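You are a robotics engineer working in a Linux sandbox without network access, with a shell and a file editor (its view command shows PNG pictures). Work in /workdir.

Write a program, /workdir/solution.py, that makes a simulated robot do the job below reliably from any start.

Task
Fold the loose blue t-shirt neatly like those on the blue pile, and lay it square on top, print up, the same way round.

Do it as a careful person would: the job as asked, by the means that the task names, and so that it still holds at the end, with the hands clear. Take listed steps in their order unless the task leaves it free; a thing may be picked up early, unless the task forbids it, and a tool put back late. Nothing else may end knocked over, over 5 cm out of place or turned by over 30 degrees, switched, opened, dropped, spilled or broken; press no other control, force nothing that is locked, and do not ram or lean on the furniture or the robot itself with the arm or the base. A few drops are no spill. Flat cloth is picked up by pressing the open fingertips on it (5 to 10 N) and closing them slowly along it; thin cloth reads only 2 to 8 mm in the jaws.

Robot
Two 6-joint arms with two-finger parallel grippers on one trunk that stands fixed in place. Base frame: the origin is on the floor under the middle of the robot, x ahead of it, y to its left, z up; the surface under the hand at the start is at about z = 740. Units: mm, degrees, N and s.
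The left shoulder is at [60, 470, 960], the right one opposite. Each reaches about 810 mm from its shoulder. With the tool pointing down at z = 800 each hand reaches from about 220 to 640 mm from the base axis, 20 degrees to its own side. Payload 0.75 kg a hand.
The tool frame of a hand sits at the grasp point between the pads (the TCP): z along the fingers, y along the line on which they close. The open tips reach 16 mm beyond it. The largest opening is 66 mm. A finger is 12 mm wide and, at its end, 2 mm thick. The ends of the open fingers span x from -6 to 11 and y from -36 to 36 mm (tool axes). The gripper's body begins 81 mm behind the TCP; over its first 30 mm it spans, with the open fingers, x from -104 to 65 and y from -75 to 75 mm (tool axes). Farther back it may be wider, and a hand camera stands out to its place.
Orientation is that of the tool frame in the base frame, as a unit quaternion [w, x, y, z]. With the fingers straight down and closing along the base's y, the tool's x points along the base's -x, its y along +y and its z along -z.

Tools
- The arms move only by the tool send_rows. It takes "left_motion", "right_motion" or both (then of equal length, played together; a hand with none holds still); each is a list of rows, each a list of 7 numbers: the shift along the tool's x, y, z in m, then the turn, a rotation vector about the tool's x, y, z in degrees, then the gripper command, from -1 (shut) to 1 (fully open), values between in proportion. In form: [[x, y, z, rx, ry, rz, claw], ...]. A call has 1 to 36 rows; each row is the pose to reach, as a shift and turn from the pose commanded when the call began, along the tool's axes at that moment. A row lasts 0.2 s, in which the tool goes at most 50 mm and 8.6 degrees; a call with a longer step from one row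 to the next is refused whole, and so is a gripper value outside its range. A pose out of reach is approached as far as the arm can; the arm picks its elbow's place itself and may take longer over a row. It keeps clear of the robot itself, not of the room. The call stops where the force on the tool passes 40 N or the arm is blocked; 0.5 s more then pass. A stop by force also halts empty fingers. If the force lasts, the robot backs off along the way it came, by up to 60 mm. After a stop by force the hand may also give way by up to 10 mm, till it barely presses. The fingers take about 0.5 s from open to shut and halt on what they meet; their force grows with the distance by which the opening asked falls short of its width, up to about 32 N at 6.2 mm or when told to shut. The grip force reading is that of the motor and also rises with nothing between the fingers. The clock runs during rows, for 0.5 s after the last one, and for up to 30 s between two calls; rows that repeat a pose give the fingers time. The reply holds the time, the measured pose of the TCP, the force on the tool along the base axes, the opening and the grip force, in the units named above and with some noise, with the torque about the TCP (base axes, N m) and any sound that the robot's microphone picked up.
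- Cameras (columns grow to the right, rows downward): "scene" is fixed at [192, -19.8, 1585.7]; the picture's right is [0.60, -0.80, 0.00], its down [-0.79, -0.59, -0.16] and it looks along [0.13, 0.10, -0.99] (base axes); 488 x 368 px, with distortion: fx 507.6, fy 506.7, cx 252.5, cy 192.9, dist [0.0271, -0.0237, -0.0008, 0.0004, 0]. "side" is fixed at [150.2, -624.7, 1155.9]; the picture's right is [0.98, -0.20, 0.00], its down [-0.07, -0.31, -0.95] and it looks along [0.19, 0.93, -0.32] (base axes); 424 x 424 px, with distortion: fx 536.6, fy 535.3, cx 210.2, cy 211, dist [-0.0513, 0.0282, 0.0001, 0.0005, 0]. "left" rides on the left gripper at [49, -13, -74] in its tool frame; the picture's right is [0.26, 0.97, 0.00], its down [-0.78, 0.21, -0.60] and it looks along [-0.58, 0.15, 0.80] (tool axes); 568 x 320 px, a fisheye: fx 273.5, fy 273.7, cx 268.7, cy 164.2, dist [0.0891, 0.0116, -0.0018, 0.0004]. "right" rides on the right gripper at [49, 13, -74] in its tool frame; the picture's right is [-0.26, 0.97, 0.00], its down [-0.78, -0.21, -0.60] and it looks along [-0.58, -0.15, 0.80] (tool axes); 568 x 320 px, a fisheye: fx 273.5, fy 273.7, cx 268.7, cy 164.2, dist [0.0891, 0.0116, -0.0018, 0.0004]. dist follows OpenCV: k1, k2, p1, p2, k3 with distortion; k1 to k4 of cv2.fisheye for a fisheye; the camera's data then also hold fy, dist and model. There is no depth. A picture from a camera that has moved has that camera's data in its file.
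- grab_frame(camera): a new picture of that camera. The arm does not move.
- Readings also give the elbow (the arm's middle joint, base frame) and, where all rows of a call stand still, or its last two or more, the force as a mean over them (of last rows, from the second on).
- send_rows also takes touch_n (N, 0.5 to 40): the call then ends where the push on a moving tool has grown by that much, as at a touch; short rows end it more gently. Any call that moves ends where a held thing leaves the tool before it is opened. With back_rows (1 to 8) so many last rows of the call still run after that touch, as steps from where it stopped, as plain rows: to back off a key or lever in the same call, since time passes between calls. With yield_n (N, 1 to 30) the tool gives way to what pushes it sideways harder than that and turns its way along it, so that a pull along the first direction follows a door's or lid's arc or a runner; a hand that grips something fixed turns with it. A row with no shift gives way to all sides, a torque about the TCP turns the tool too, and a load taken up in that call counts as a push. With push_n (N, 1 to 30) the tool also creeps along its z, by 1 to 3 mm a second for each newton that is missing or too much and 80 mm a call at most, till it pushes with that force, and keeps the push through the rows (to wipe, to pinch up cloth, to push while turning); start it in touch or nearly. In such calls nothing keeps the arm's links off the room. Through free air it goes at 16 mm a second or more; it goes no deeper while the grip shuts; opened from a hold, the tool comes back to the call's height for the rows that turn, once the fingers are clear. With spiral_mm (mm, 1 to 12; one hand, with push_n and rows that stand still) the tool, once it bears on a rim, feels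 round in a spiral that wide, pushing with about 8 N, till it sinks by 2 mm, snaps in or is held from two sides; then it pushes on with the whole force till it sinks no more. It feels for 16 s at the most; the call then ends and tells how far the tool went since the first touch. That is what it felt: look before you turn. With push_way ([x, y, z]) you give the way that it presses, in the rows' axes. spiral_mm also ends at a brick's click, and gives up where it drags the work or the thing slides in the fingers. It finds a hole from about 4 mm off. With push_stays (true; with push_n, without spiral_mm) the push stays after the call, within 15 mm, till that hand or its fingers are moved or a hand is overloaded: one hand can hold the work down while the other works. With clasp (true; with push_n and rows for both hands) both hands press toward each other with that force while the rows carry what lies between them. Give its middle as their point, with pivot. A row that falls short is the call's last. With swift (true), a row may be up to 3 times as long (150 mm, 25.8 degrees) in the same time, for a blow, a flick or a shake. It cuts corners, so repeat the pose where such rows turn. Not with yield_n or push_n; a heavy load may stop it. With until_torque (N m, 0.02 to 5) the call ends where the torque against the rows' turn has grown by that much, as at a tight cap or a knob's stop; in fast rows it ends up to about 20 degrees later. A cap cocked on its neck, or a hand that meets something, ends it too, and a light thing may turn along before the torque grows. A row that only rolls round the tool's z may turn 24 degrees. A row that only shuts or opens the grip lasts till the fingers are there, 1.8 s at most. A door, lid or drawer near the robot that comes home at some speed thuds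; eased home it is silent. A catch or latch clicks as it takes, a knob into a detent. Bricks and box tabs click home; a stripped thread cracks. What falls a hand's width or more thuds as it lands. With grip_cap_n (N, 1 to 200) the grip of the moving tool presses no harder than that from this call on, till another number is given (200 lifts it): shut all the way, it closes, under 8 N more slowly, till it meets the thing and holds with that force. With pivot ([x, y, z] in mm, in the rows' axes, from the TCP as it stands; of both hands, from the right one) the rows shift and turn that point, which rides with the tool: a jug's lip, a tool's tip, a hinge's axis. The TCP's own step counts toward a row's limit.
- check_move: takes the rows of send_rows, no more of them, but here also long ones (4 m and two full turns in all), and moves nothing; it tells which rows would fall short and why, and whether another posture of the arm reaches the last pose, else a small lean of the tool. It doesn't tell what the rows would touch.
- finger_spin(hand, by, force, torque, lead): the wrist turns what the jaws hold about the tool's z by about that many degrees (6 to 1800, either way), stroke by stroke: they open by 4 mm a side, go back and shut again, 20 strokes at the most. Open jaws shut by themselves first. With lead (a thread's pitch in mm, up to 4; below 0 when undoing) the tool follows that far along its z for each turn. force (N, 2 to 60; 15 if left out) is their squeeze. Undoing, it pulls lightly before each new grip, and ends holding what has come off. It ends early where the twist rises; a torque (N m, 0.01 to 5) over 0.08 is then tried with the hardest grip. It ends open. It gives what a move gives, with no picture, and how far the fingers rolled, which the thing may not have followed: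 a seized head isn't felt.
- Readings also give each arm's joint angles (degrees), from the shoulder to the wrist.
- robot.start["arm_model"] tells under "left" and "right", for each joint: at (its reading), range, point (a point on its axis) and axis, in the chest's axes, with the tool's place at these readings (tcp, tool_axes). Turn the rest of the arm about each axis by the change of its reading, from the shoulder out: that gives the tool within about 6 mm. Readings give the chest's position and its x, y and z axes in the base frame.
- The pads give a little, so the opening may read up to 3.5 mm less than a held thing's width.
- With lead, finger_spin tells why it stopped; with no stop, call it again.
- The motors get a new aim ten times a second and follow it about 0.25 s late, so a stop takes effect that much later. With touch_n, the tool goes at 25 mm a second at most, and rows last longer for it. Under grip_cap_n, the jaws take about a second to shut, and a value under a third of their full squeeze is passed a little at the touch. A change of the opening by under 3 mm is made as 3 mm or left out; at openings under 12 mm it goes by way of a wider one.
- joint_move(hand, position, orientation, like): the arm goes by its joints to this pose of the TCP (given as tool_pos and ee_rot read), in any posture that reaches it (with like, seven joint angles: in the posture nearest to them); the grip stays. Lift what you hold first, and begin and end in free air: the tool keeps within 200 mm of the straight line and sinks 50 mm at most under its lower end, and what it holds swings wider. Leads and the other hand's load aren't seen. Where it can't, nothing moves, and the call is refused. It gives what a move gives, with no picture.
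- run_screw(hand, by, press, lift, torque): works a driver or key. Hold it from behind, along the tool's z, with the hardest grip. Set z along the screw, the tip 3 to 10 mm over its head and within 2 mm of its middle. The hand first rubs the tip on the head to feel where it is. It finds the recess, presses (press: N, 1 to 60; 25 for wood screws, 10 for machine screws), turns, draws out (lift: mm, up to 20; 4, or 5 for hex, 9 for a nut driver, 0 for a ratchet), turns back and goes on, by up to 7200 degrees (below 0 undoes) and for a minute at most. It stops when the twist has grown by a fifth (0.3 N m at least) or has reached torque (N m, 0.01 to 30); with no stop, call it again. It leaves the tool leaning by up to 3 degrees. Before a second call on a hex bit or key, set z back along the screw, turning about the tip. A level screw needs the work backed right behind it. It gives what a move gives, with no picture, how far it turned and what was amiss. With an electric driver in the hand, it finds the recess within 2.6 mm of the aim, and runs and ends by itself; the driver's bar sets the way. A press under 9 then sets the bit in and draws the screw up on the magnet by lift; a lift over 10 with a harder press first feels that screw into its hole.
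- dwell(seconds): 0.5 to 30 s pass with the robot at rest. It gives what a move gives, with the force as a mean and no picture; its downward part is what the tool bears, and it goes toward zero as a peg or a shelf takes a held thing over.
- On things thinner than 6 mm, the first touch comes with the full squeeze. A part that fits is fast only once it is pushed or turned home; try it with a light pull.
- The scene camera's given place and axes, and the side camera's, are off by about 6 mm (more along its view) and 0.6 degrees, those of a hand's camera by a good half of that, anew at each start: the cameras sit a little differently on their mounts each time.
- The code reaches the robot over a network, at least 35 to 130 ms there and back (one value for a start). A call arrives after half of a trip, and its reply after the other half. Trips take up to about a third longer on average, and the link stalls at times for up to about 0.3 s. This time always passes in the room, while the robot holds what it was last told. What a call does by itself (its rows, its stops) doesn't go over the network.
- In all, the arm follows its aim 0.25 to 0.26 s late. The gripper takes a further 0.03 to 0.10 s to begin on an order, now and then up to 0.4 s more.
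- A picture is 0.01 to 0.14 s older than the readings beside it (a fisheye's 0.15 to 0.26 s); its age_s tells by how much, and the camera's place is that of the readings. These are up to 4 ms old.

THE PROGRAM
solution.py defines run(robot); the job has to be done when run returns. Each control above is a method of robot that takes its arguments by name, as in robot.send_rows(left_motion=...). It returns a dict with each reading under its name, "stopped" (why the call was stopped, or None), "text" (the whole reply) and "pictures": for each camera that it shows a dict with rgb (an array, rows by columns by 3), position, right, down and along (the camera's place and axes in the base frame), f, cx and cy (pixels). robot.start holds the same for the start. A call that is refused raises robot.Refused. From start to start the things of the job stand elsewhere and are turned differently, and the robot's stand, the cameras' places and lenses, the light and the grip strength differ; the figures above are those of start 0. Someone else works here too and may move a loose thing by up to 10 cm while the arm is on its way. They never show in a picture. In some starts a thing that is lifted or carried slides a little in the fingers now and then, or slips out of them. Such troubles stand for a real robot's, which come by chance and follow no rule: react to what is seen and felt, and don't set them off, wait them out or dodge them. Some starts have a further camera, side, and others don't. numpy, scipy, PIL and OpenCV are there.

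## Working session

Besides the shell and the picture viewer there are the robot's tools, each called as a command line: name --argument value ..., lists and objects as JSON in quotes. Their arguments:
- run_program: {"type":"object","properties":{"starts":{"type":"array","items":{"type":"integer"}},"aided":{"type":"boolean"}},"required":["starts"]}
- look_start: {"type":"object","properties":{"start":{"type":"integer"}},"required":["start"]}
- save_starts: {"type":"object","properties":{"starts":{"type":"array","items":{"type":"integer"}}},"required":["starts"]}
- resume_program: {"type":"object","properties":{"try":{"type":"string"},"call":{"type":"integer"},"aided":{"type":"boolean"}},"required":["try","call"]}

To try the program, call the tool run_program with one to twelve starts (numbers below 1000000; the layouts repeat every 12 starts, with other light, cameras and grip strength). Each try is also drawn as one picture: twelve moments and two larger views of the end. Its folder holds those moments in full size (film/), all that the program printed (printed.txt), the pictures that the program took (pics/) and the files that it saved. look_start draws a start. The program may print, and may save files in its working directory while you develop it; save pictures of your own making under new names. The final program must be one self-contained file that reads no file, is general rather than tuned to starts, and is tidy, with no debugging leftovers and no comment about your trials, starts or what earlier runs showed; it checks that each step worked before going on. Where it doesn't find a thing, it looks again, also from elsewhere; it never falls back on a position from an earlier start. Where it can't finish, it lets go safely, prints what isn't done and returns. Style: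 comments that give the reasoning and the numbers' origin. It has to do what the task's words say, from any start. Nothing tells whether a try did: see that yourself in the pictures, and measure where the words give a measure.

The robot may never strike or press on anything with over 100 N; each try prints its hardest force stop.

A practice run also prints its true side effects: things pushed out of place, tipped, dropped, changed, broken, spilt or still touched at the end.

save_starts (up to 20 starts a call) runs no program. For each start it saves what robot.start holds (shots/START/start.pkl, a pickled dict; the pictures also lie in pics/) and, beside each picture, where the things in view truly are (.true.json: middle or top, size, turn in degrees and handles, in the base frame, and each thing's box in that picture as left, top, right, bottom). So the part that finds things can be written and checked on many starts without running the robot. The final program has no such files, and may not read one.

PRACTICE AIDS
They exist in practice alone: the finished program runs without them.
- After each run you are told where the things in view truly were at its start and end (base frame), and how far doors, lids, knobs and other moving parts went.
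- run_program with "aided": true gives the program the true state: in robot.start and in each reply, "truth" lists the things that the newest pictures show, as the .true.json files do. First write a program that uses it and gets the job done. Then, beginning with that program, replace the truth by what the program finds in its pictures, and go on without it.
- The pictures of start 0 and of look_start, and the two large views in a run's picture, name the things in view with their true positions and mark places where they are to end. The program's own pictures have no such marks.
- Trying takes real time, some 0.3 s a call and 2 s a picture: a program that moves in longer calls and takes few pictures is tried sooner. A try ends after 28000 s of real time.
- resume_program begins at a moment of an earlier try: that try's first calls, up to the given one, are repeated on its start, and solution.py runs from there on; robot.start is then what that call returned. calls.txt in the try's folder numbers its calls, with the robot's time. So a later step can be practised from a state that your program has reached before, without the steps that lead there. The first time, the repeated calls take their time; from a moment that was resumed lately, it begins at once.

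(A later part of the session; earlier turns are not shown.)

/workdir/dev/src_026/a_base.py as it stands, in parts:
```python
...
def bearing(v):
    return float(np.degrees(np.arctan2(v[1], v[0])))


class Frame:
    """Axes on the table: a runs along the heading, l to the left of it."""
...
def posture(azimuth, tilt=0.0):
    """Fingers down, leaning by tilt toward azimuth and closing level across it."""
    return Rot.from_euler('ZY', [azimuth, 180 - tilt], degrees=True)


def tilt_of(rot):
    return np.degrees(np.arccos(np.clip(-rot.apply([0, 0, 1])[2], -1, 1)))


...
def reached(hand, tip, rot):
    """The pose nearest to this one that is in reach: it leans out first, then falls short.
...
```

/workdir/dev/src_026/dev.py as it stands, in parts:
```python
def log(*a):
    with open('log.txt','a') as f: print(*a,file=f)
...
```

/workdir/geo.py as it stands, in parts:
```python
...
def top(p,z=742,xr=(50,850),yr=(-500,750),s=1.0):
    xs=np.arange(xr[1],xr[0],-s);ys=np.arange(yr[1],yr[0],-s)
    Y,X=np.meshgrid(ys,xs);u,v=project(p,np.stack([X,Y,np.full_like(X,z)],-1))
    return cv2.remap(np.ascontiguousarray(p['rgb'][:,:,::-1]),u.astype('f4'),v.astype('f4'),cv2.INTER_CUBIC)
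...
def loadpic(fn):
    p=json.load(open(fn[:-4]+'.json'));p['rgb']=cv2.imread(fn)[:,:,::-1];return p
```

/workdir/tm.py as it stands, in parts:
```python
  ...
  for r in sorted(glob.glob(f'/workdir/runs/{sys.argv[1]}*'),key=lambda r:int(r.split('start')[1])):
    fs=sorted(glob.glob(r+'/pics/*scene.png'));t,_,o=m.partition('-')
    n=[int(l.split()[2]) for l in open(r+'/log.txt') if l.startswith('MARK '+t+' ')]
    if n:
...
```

View /workdir/m.png

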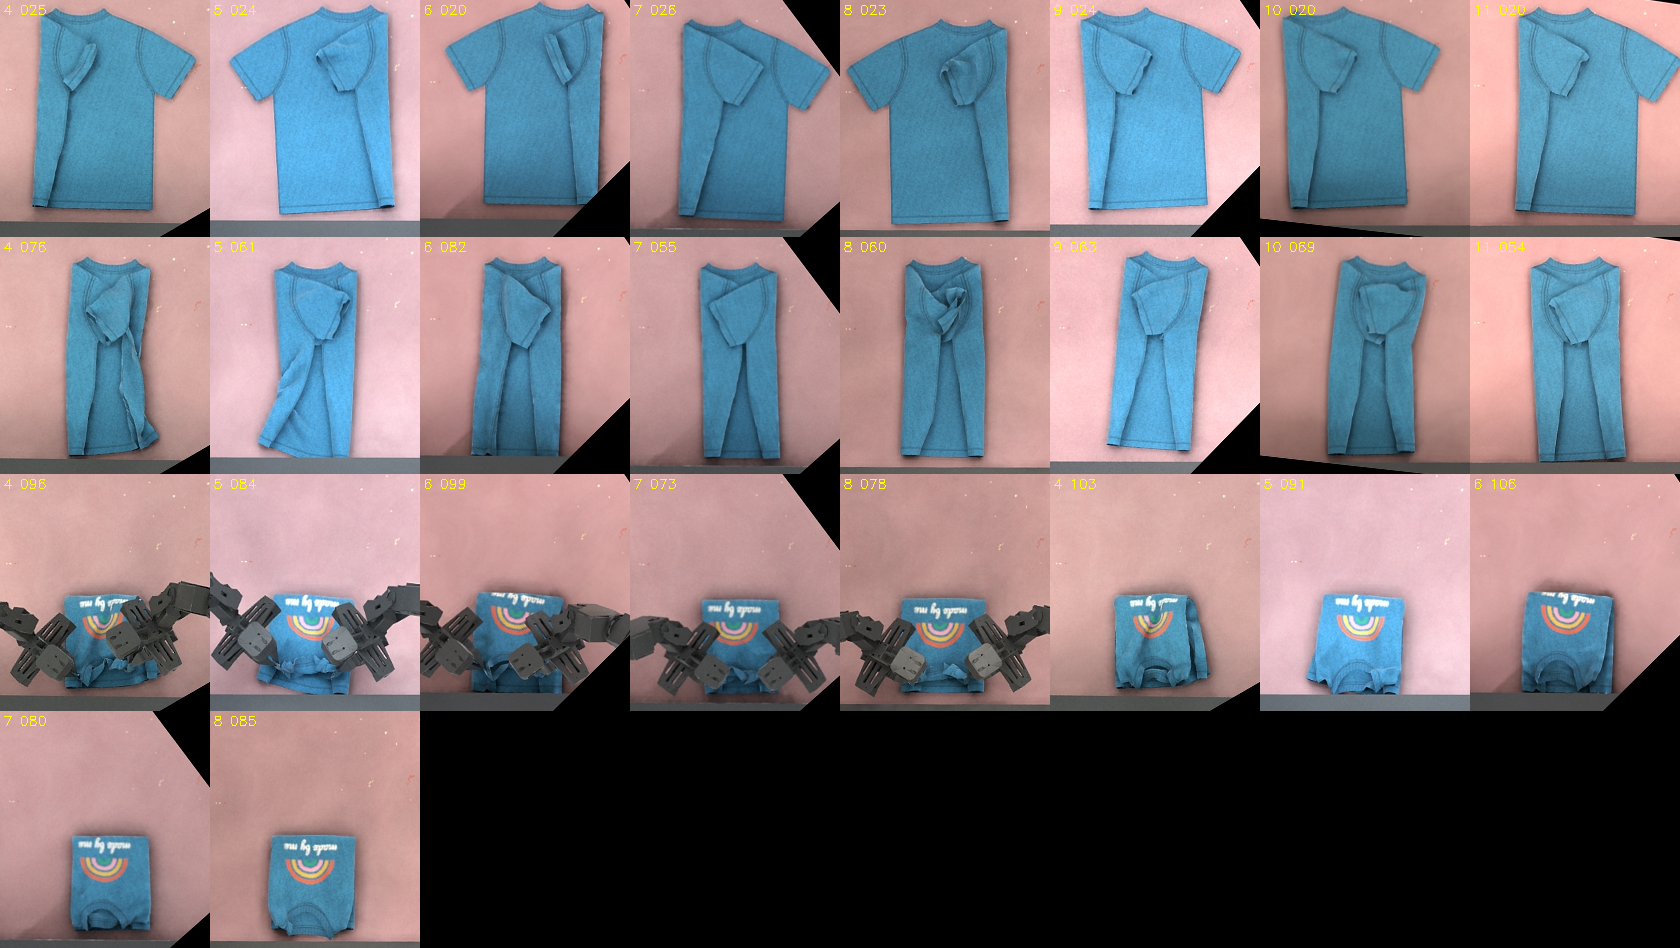

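```bash
cd /workdir; cat > hv.py <<'E'
# scene pictures before (offsets) the FIRST occurrence of a mark
import sys,glob,os;from geo import *
sc=float(sys.argv[3]);cols=int(sys.argv[4]);xr=eval(sys.argv[5]);yr=eval(sys.argv[6]);ims=[]
for m in sys.argv[2].split(','):
  for r in sorted(sum((glob.glob(f'/workdir/runs/{q}*') for q in sys.argv[1].split(',')),[]),key=lambda r:(r[:17],int(r.split('start')[1]))):
    fs=sorted(glob.glob(r+'/pics/*scene.png'));t,_,o=m.partition('-')
    n=[int(l.split()[2]) for l in open(r+'/log.txt') if l.startswith('MARK '+t+' ')]
    if n:
        f=fs[n[0]-int(o or 0)];im=top(loadpic(f),748,xr,yr,sc);cv2.putText(im,r.split('start')[1]+' '+os.path.basename(f)[:3],(3,14),0,0.45,(0,255,255),1);ims.append(im)
while len(ims)%cols:ims.append(ims[0]*0)
cv2.imwrite('/workdir/m.png',np.vstack([np.hstack(ims[i:i+cols]) for i in range(0,len(ims),cols)]))
E
python hv.py 028 hold1-1,hold1 1.3 4 "(160,660)" "(-260,260)"; for k in 4 5 6 7 8 9 10 11; do echo == $k; awk '/^pull/{p=1} p' runs/028_start$k/log.txt | grep -E "^end|^shut|locate" | sed -n 2,5p | cut -c1-150; done; tail -16 runs/028_start11/log.txt | cut -c1-180
```

```text
== 4
locate [189. -13.] 2.4794691524556307 0.98
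shut t 47.3 | r [ 515. -238.  727.] e[ 5. 11. 14.] F[-9. -3. 12.] w3.8
end t 51.3 | r [530.  -9. 777.] e[1. 0. 1.] F[-17. -16.   1.] w3.5
locate [198.  -7.] -0.5205308475443693 0.99
== 5
locate [183.   9.] -2.5351923707934296 0.99
shut t 46.5 | l [490. 232. 730.] e[  4. -10.  12.] F[-3.  1. 12.] w2.9
end t 50.5 | l [495.  -8. 778.] e[ 1. -1.  5.] F[ 2. -4.  3.] w2.8
locate [180.   8.] -1.5351923707934296 1.0
== 6
shut t 42.8 | l [368.  82. 731.] e[ 5. -7. 13.] F[ 2. -3. 14.] w2.1
locate [190.  13.] -3.0405618128657195 0.98
shut t 60.4 | l [500. 228. 732.] e[ 4. -6. 10.] F[-2. -0. 10.] w3.1
end t 64.4 | l [506.   0. 780.] e[4. 1. 6.] F[ 2. -1.  4.] w3.1
== 7
locate [182.  -2.] 2.0494160112187085 0.98
shut t 45.0 | r [ 504. -225.  730.] e[ 6.  8. 13.] F[ 0.  1. 12.] w3.3
end t 49.1 | r [515.  10. 780.] e[ 2. -1.  0.] F[-12. -11.   3.] w3.3
locate [193.   2.] 0.04941601121870853 0.98
== 8
locate [192.  10.] -1.4955942207243775 0.97
shut t 43.7 | l [499. 225. 730.] e[ 4. -5. 10.] F[-4.  2. 11.] w2.8
end t 47.7 | l [510. -10. 767.] e[3. 1. 5.] F[ 2. -2.  3.] w2.8
locate [196.   4.] 1.5044057792756225 0.99
== 9
locate [201.  13.] -3.2918065860305212 0.97
shut t 47.3 | r [ 498. -248.  731.] e[ 4.  7. 10.] F[-1.  0. 12.] w3.0
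end t 51.3 | r [527.  -1. 768.] e[ 2. -0.  1.] F[5. 4. 1.] w2.8
locate [216.  16.] -5.791806586030521 0.99
== 10
locate [202.  20.] -5.553759644966956 0.97
shut t 50.0 | r [ 244. -155.  730.] e[ 4. 10. 13.] F[-1.  0. 19.] w2.2
locate [196.  -2.] -2.044963766961161 0.97
shut t 63.6 | r [ 495. -246.  730.] e[ 5.  8. 11.] F[ 2.  2. 12.] w2.5
== 11
locate [192. -12.] 2.3180927507181055 0.99
shut t 47.2 | r [ 504. -235.  730.] e[ 6.  7. 11.] F[-8. -4. 11.] w3.2
end t 51.2 | r [511.  23. 768.] e[ 1. -2.  1.] F[-13. -15.   2.] w2.9
locate [190. -16.] 2.3180927507181055 0.98
  look left [-5. -5.] -2 0.92 lag [ 5. -2. 15.] tilt 28.0 az -45.0 rise 3
  miss left [-11.  -5.]
  look right [-8.  3.] 4 0.94 lag [ 5.  2. 14.] tilt 28.0 az 45.0 rise 3
  miss right [-12.   2.]
down t 68.1 | l [576.  74. 730.] e[ 4. -4. 17.] F[-9.  7. 13.] w40.0 | r [579. -82. 733.] e[ 3.  4. 13.] F[-9. -6. 11.] w40.0
  look left [  6. -13.] -12 0.94 lag [ 4. -4. 17.] tilt 28.0 az -45.0 rise 3
  miss left [  7. -11.]
  look right [-1. -0.] 2 0.94 lag [ 3.  4. 13.] tilt 28.0 az 45.0 rise 3
  miss right [ 1. -2.]
down t 72.0 | l [583.  63. 732.] e[ 3. -4. 15.] F[-10.   7.  11.] w40.0
  look left [-9. 14.] 0 0.93 lag [ 3. -4. 15.] tilt 28.0 az -45.0 rise 3
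  miss left [-7. 14.]
down t 75.2 | l [576.  77. 733.] e[ 2. -5. 14.] F[-9.  8. 11.] w40.0
  look left [-7. 10.] 6 0.95 lag [ 2. -5. 14.] tilt 28.0 az -45.0 rise 3
  miss left [-7. 11.]
TROUBLE the cloth could not be aimed at
```

View /workdir/m.png

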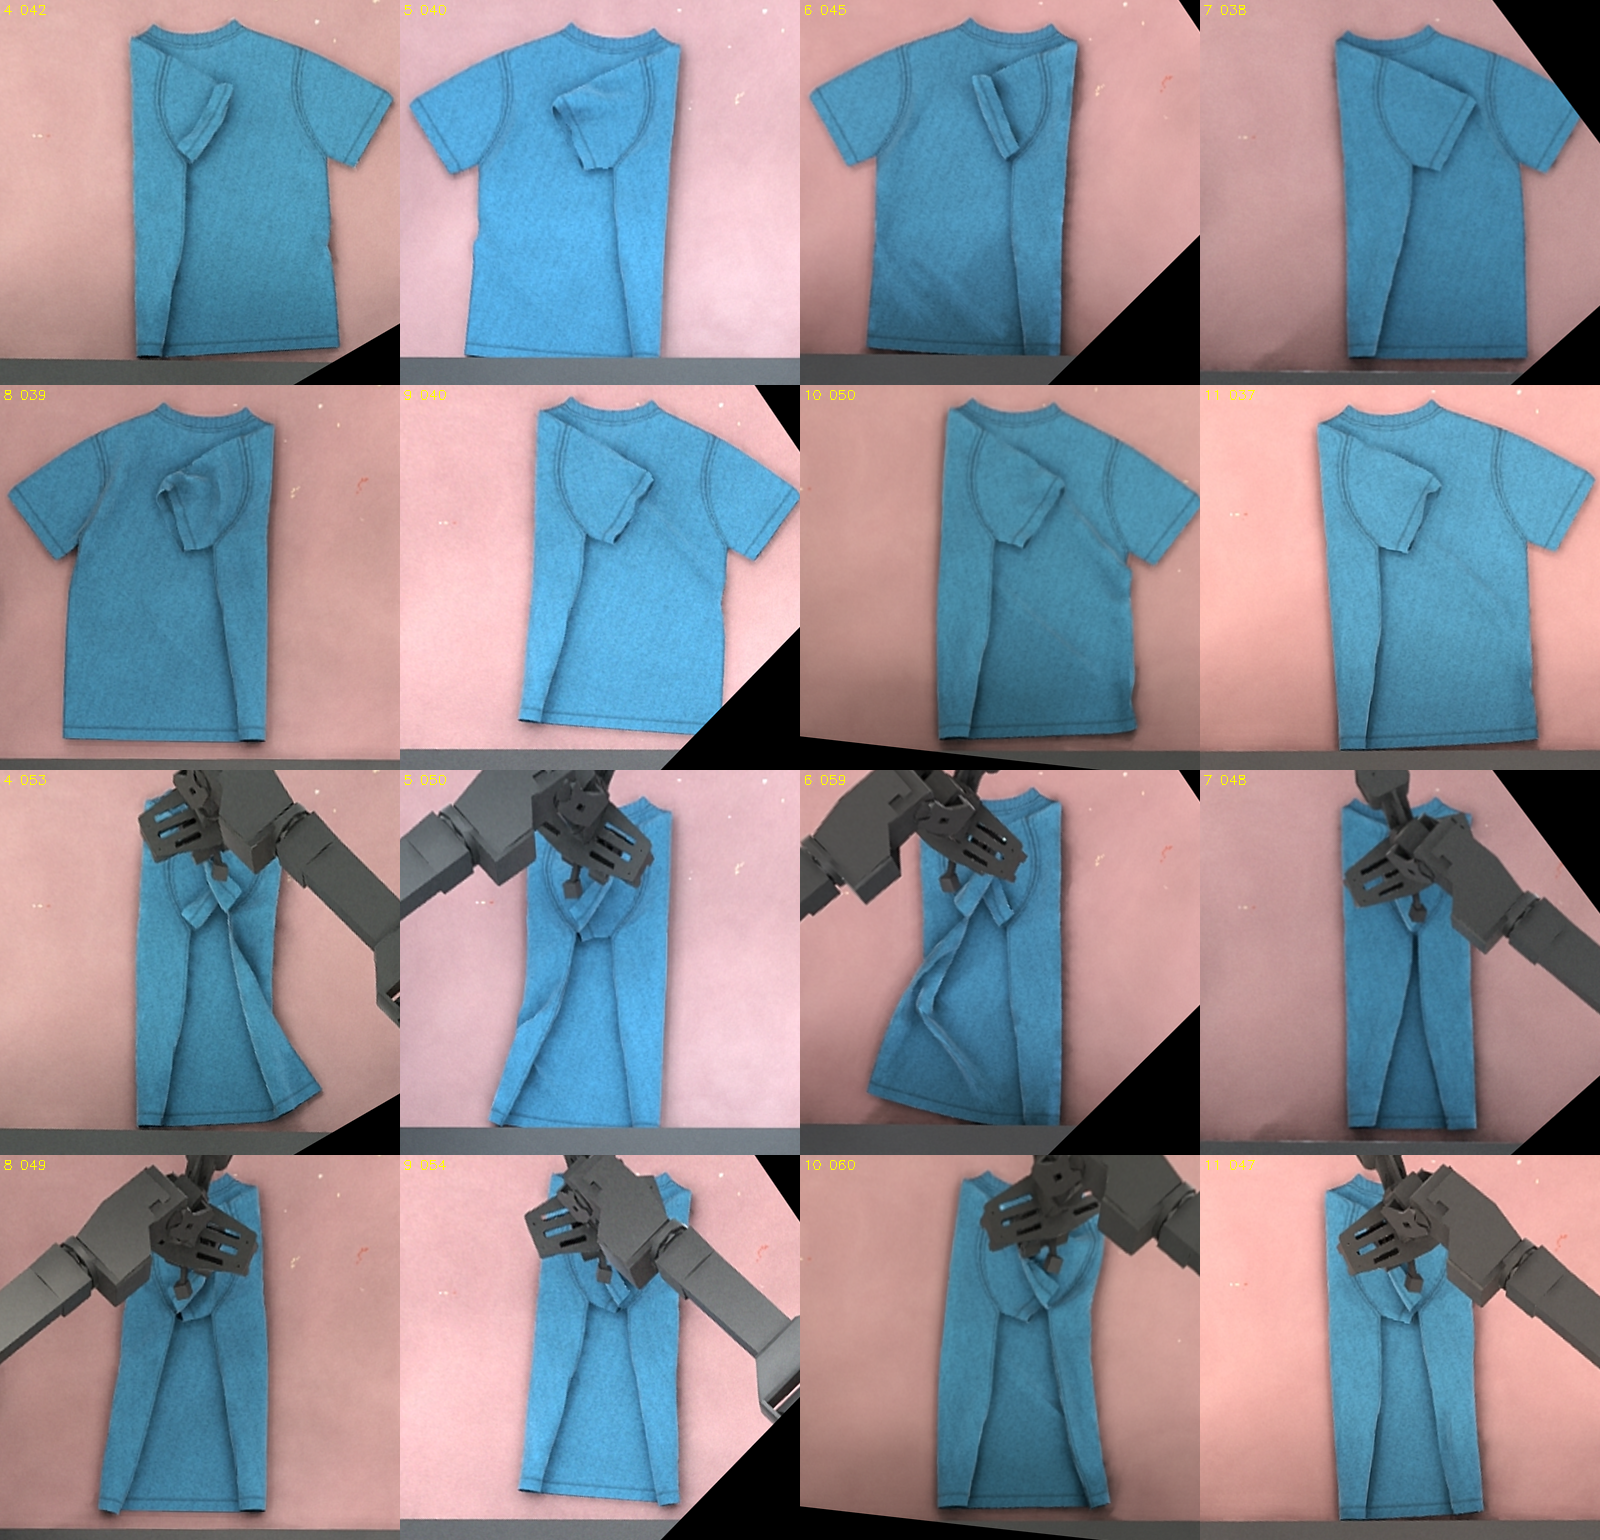

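```bash
cd /workdir; python - <<'E'
import json,glob,numpy as np
exec(open('src/a_base.py').read())
for k in range(20):
    t=json.load(open(glob.glob(f'shots/{k}/pics/*scene.true.json')[0]))['things']
    s=[x for x in t if x['name']=='blue t-shirt'][0];c=np.array(s['own_corners']);h=c[:2].mean(0);n=np.array(s['neck'])
    F=Frame(h,bearing(n-h))
    ps=[x for f in glob.glob(f'shots/{k}/pics/*.true.json') for x in json.load(open(f))['things'] if x['centre'][2]>785]
    out=[]
    for side,hand in ((1,'left'),(-1,'right')):
        tip,rot=reached(hand,F(328,-12*side,762),posture(F.heading-28*side));out.append((round(tilt_of(rot)),round(np.linalg.norm(tip-F(328,-12*side,762)))))
    print(k,h[:2].round(),round(F.heading),'shoulders',F(420,0)[:2].round(),out,ps and (ps[0]['centre'][:2],ps[0]['yaw']+90))
E
```

```text
0 [242. -88.] 22 shoulders [632.  70.] [(20, 0), (35, 0)] ([363.0, 419.0], 2.0)
1 [201.  78.] -3 shoulders [620.  53.] [(11, 0), (39, 0)] []
2 [228.  71.] 5 shoulders [646. 111.] [(9, 0), (48, 32)] []
3 [208.  43.] -4 shoulders [627.  17.] [(19, 0), (30, 0)] ([375.0, 505.0], -24.0)
4 [220.  52.] -3 shoulders [640.  32.] [(19, 0), (37, 0)] ([339.0, 468.0], -16.0)
5 [215. -84.] 4 shoulders [634. -51.] [(43, 0), (14, 0)] ([395.0, 393.0], 0.0)
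6 [212. -72.] 1 shoulders [632. -61.] [(44, 0), (12, 0)] ([398.0, 495.0], 20.0)
7 [200.  55.] -4 shoulders [619.  29.] [(15, 0), (31, 0)] ([377.0, 409.0], 10.0)
8 [196. -51.] 3 shoulders [616. -29.] [(30, 0), (15, 0)] ([408.0, 385.0], 21.0)
9 [220.  48.] 1 shoulders [639.  57.] [(15, 0), (44, 0)] ([388.0, 442.0], 11.0)
10 [228.  64.] 1 shoulders [648.  71.] [(15, 0), (48, 10)] ([371.0, 412.0], 20.0)
11 [206.  30.] -2 shoulders [626.  12.] [(21, 0), (28, 0)] ([344.0, 496.0], 26.0)
12 [242. -88.] 22 shoulders [632.  70.] [(20, 0), (35, 0)] ([363.0, 419.0], 2.0)
13 [201.  77.] -3 shoulders [620.  52.] [(11, 0), (39, 0)] []
14 [228.  71.] 5 shoulders [646. 111.] [(9, 0), (48, 32)] ([398.0, 500.0], -25.0)
15 [208.  43.] -4 shoulders [627.  17.] [(19, 0), (30, 0)] ([375.0, 505.0], -24.0)
16 [220.  52.] -3 shoulders [640.  32.] [(19, 0), (37, 0)] ([339.0, 468.0], -16.0)
17 [215. -84.] 4 shoulders [634. -51.] [(43, 0), (14, 0)] ([394.0, 393.0], 0.0)
18 [212. -72.] 1 shoulders [632. -62.] [(45, 0), (12, 0)] ([398.0, 495.0], 20.0)
19 [199.  55.] -4 shoulders [618.  29.] [(15, 0), (31, 0)] ([377.0, 410.0], 10.0)
```

```bash
cd /workdir; ls runs/028_start11/pics | tail -12; cat mm.py; python - <<'E'
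import glob,cv2,numpy as np
fs=sorted(glob.glob('runs/028_start11/pics/*left.png'))[-5:]+sorted(glob.glob('runs/028_start11/pics/*right.png'))[-3:]
from geo import *
ims=[]
for f in fs:
    im=cv2.imread(f)[:,84:484];p=loadpic(f);y=75 if 'left' in f else -82
    t=top(p,750,(500,660),(y-100,y+100),0.5)
    ims.append(np.vstack([im,t]))
cv2.imwrite('m.png',cv2.resize(np.vstack([np.hstack(ims[:4]),np.hstack(ims[4:])]),None,fx=0.85,fy=0.85))
E
```

```text
061_left.json
061_left.png
062_right.json
062_right.png
067_left.json
067_left.png
068_right.json
068_right.png
074_left.json
074_left.png
079_left.json
079_left.png
# usage: mm.py cols scale run:cams:lo:hi ...
import sys,glob,cv2,numpy as np,os
cols=int(sys.argv[1]);sc=float(sys.argv[2]);fs=[]
for a in sys.argv[3:]:
    r,cams,lo,hi=(a.split(':')+['0','9999'])[:4] if a.count(':')<3 else a.split(':')
    for d in sorted(glob.glob(f'/workdir/runs/{r}')):
        fs+=[f for f in sorted(glob.glob(d+'/pics/*.png')) if os.path.basename(f)[:-4].split('_')[1] in cams.split(',') and int(lo)<=int(os.path.basename(f).split('_')[0])<=int(hi)]
w,h=int(568*sc),int(330*sc)
C=np.zeros((h*((len(fs)+cols-1)//cols),w*cols,3),np.uint8)
for k,f in enumerate(fs):
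    im=cv2.imread(f);s=min(w/im.shape[1],h/im.shape[0]);im=cv2.resize(im,(int(im.shape[1]*s),int(im.shape[0]*s)),interpolation=cv2.INTER_AREA if s<1 else cv2.INTER_CUBIC)
    cv2.putText(im,f.split('/')[-3].split('start')[-1]+':'+os.path.basename(f)[:-4],(3,14),0,0.45,(0,255,255),1)
    C[k//cols*h:k//cols*h+im.shape[0],k%cols*w:k%cols*w+im.shape[1]]=im
cv2.imwrite('/workdir/m.png',C);print(len(fs),C.shape)
```

View /workdir/m.png

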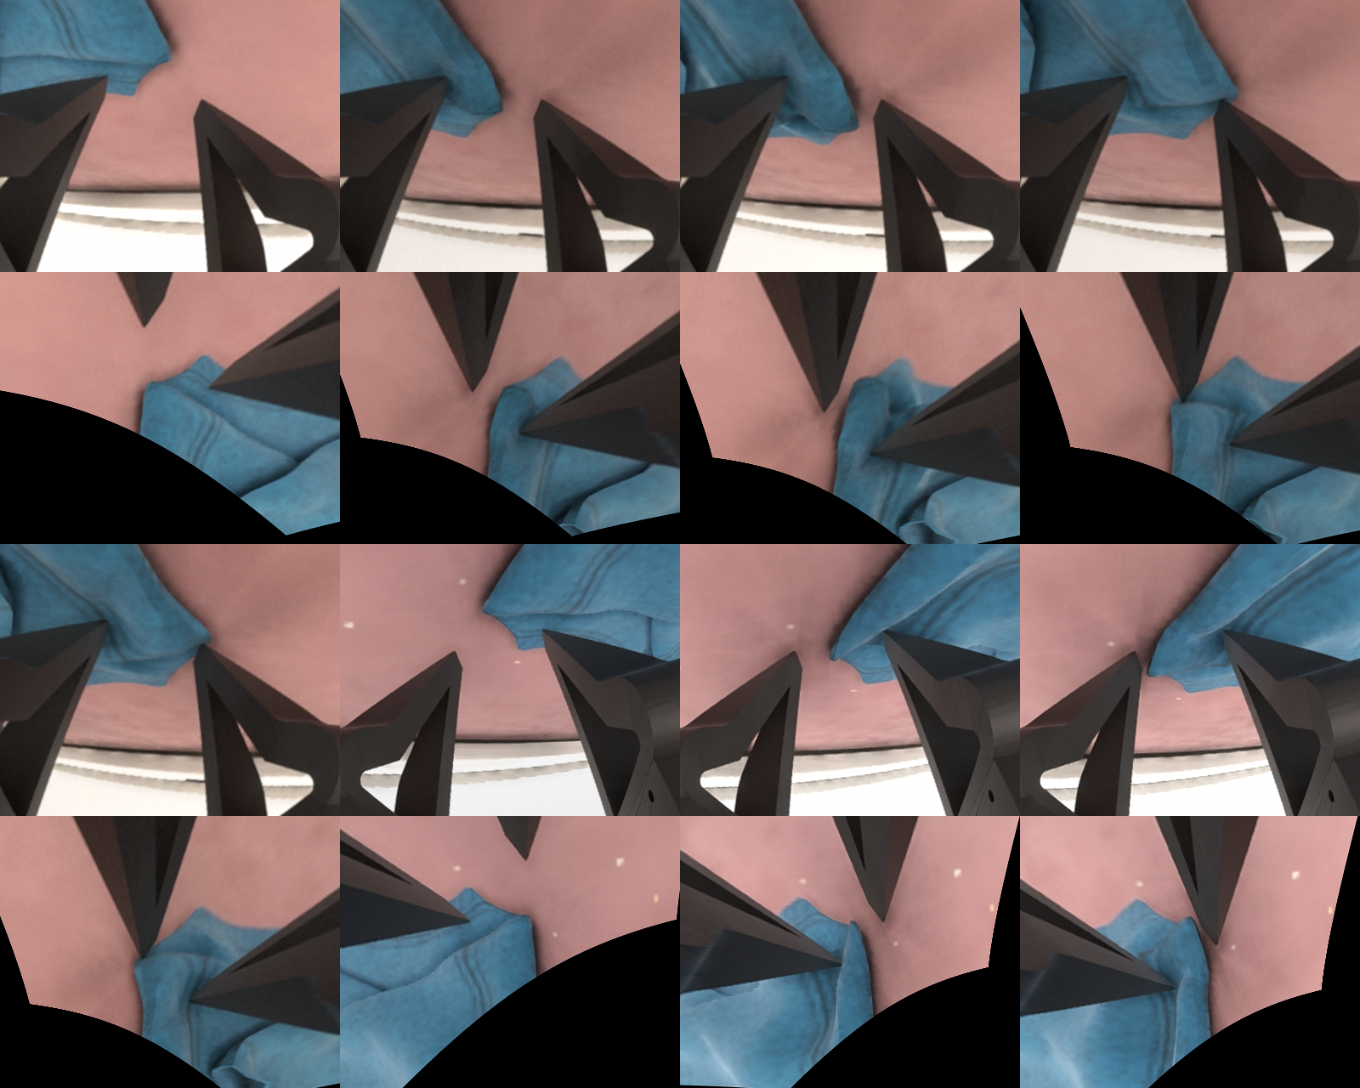

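```bash
cd /workdir; python - <<'E'
import glob,cv2,numpy as np,re
from geo import *
ims=[]
for k in (6,7,8):
    r=f'runs/028_start{k}';L=open(r+'/log.txt').read()
    t=eval(re.findall(r'TRUTH half (.*)',L)[0]);c=np.array(t['corners'])[:,:2];print(k,t['corners'],np.linalg.norm(c-np.roll(c,1,0),axis=1).round(),t['top_z'],t['neck']);print(re.findall(r'corners \[.*',L))
    sc=sorted(glob.glob(r+'/pics/*scene.png'))
    row=[top(loadpic(f),755,(165,485),(-160,160),1) for f in sc[-2:]]+[cv2.imread(sorted(glob.glob(r+f'/pics/*{h}.png'))[-1]) for h in('left','right')]
    ims.append(np.hstack(row))
cv2.imwrite('m.png',np.vstack(ims))
E
```

```text
6 [[388, -82, 749], [392, 101, 756], [186, 119, 749], [181, -79, 748]] [207. 183. 207. 198.] 786 [210, 34, 746]
['corners [array([421.,  81.]), array([423., -79.])]']
7 [[200, -100, 742], [402, -95, 760], [402, 72, 756], [195, 65, 748]] [165. 202. 167. 207.] 781 [203, 5, 768]
['corners [array([417.,  82.]), array([408., -81.])]']
8 [[402, -88, 766], [409, 89, 745], [208, 90, 742], [207, -86, 750]] [195. 177. 201. 176.] 788 [197, 17, 746]
['corners [array([422.,  80.]), array([421., -76.])]']
```

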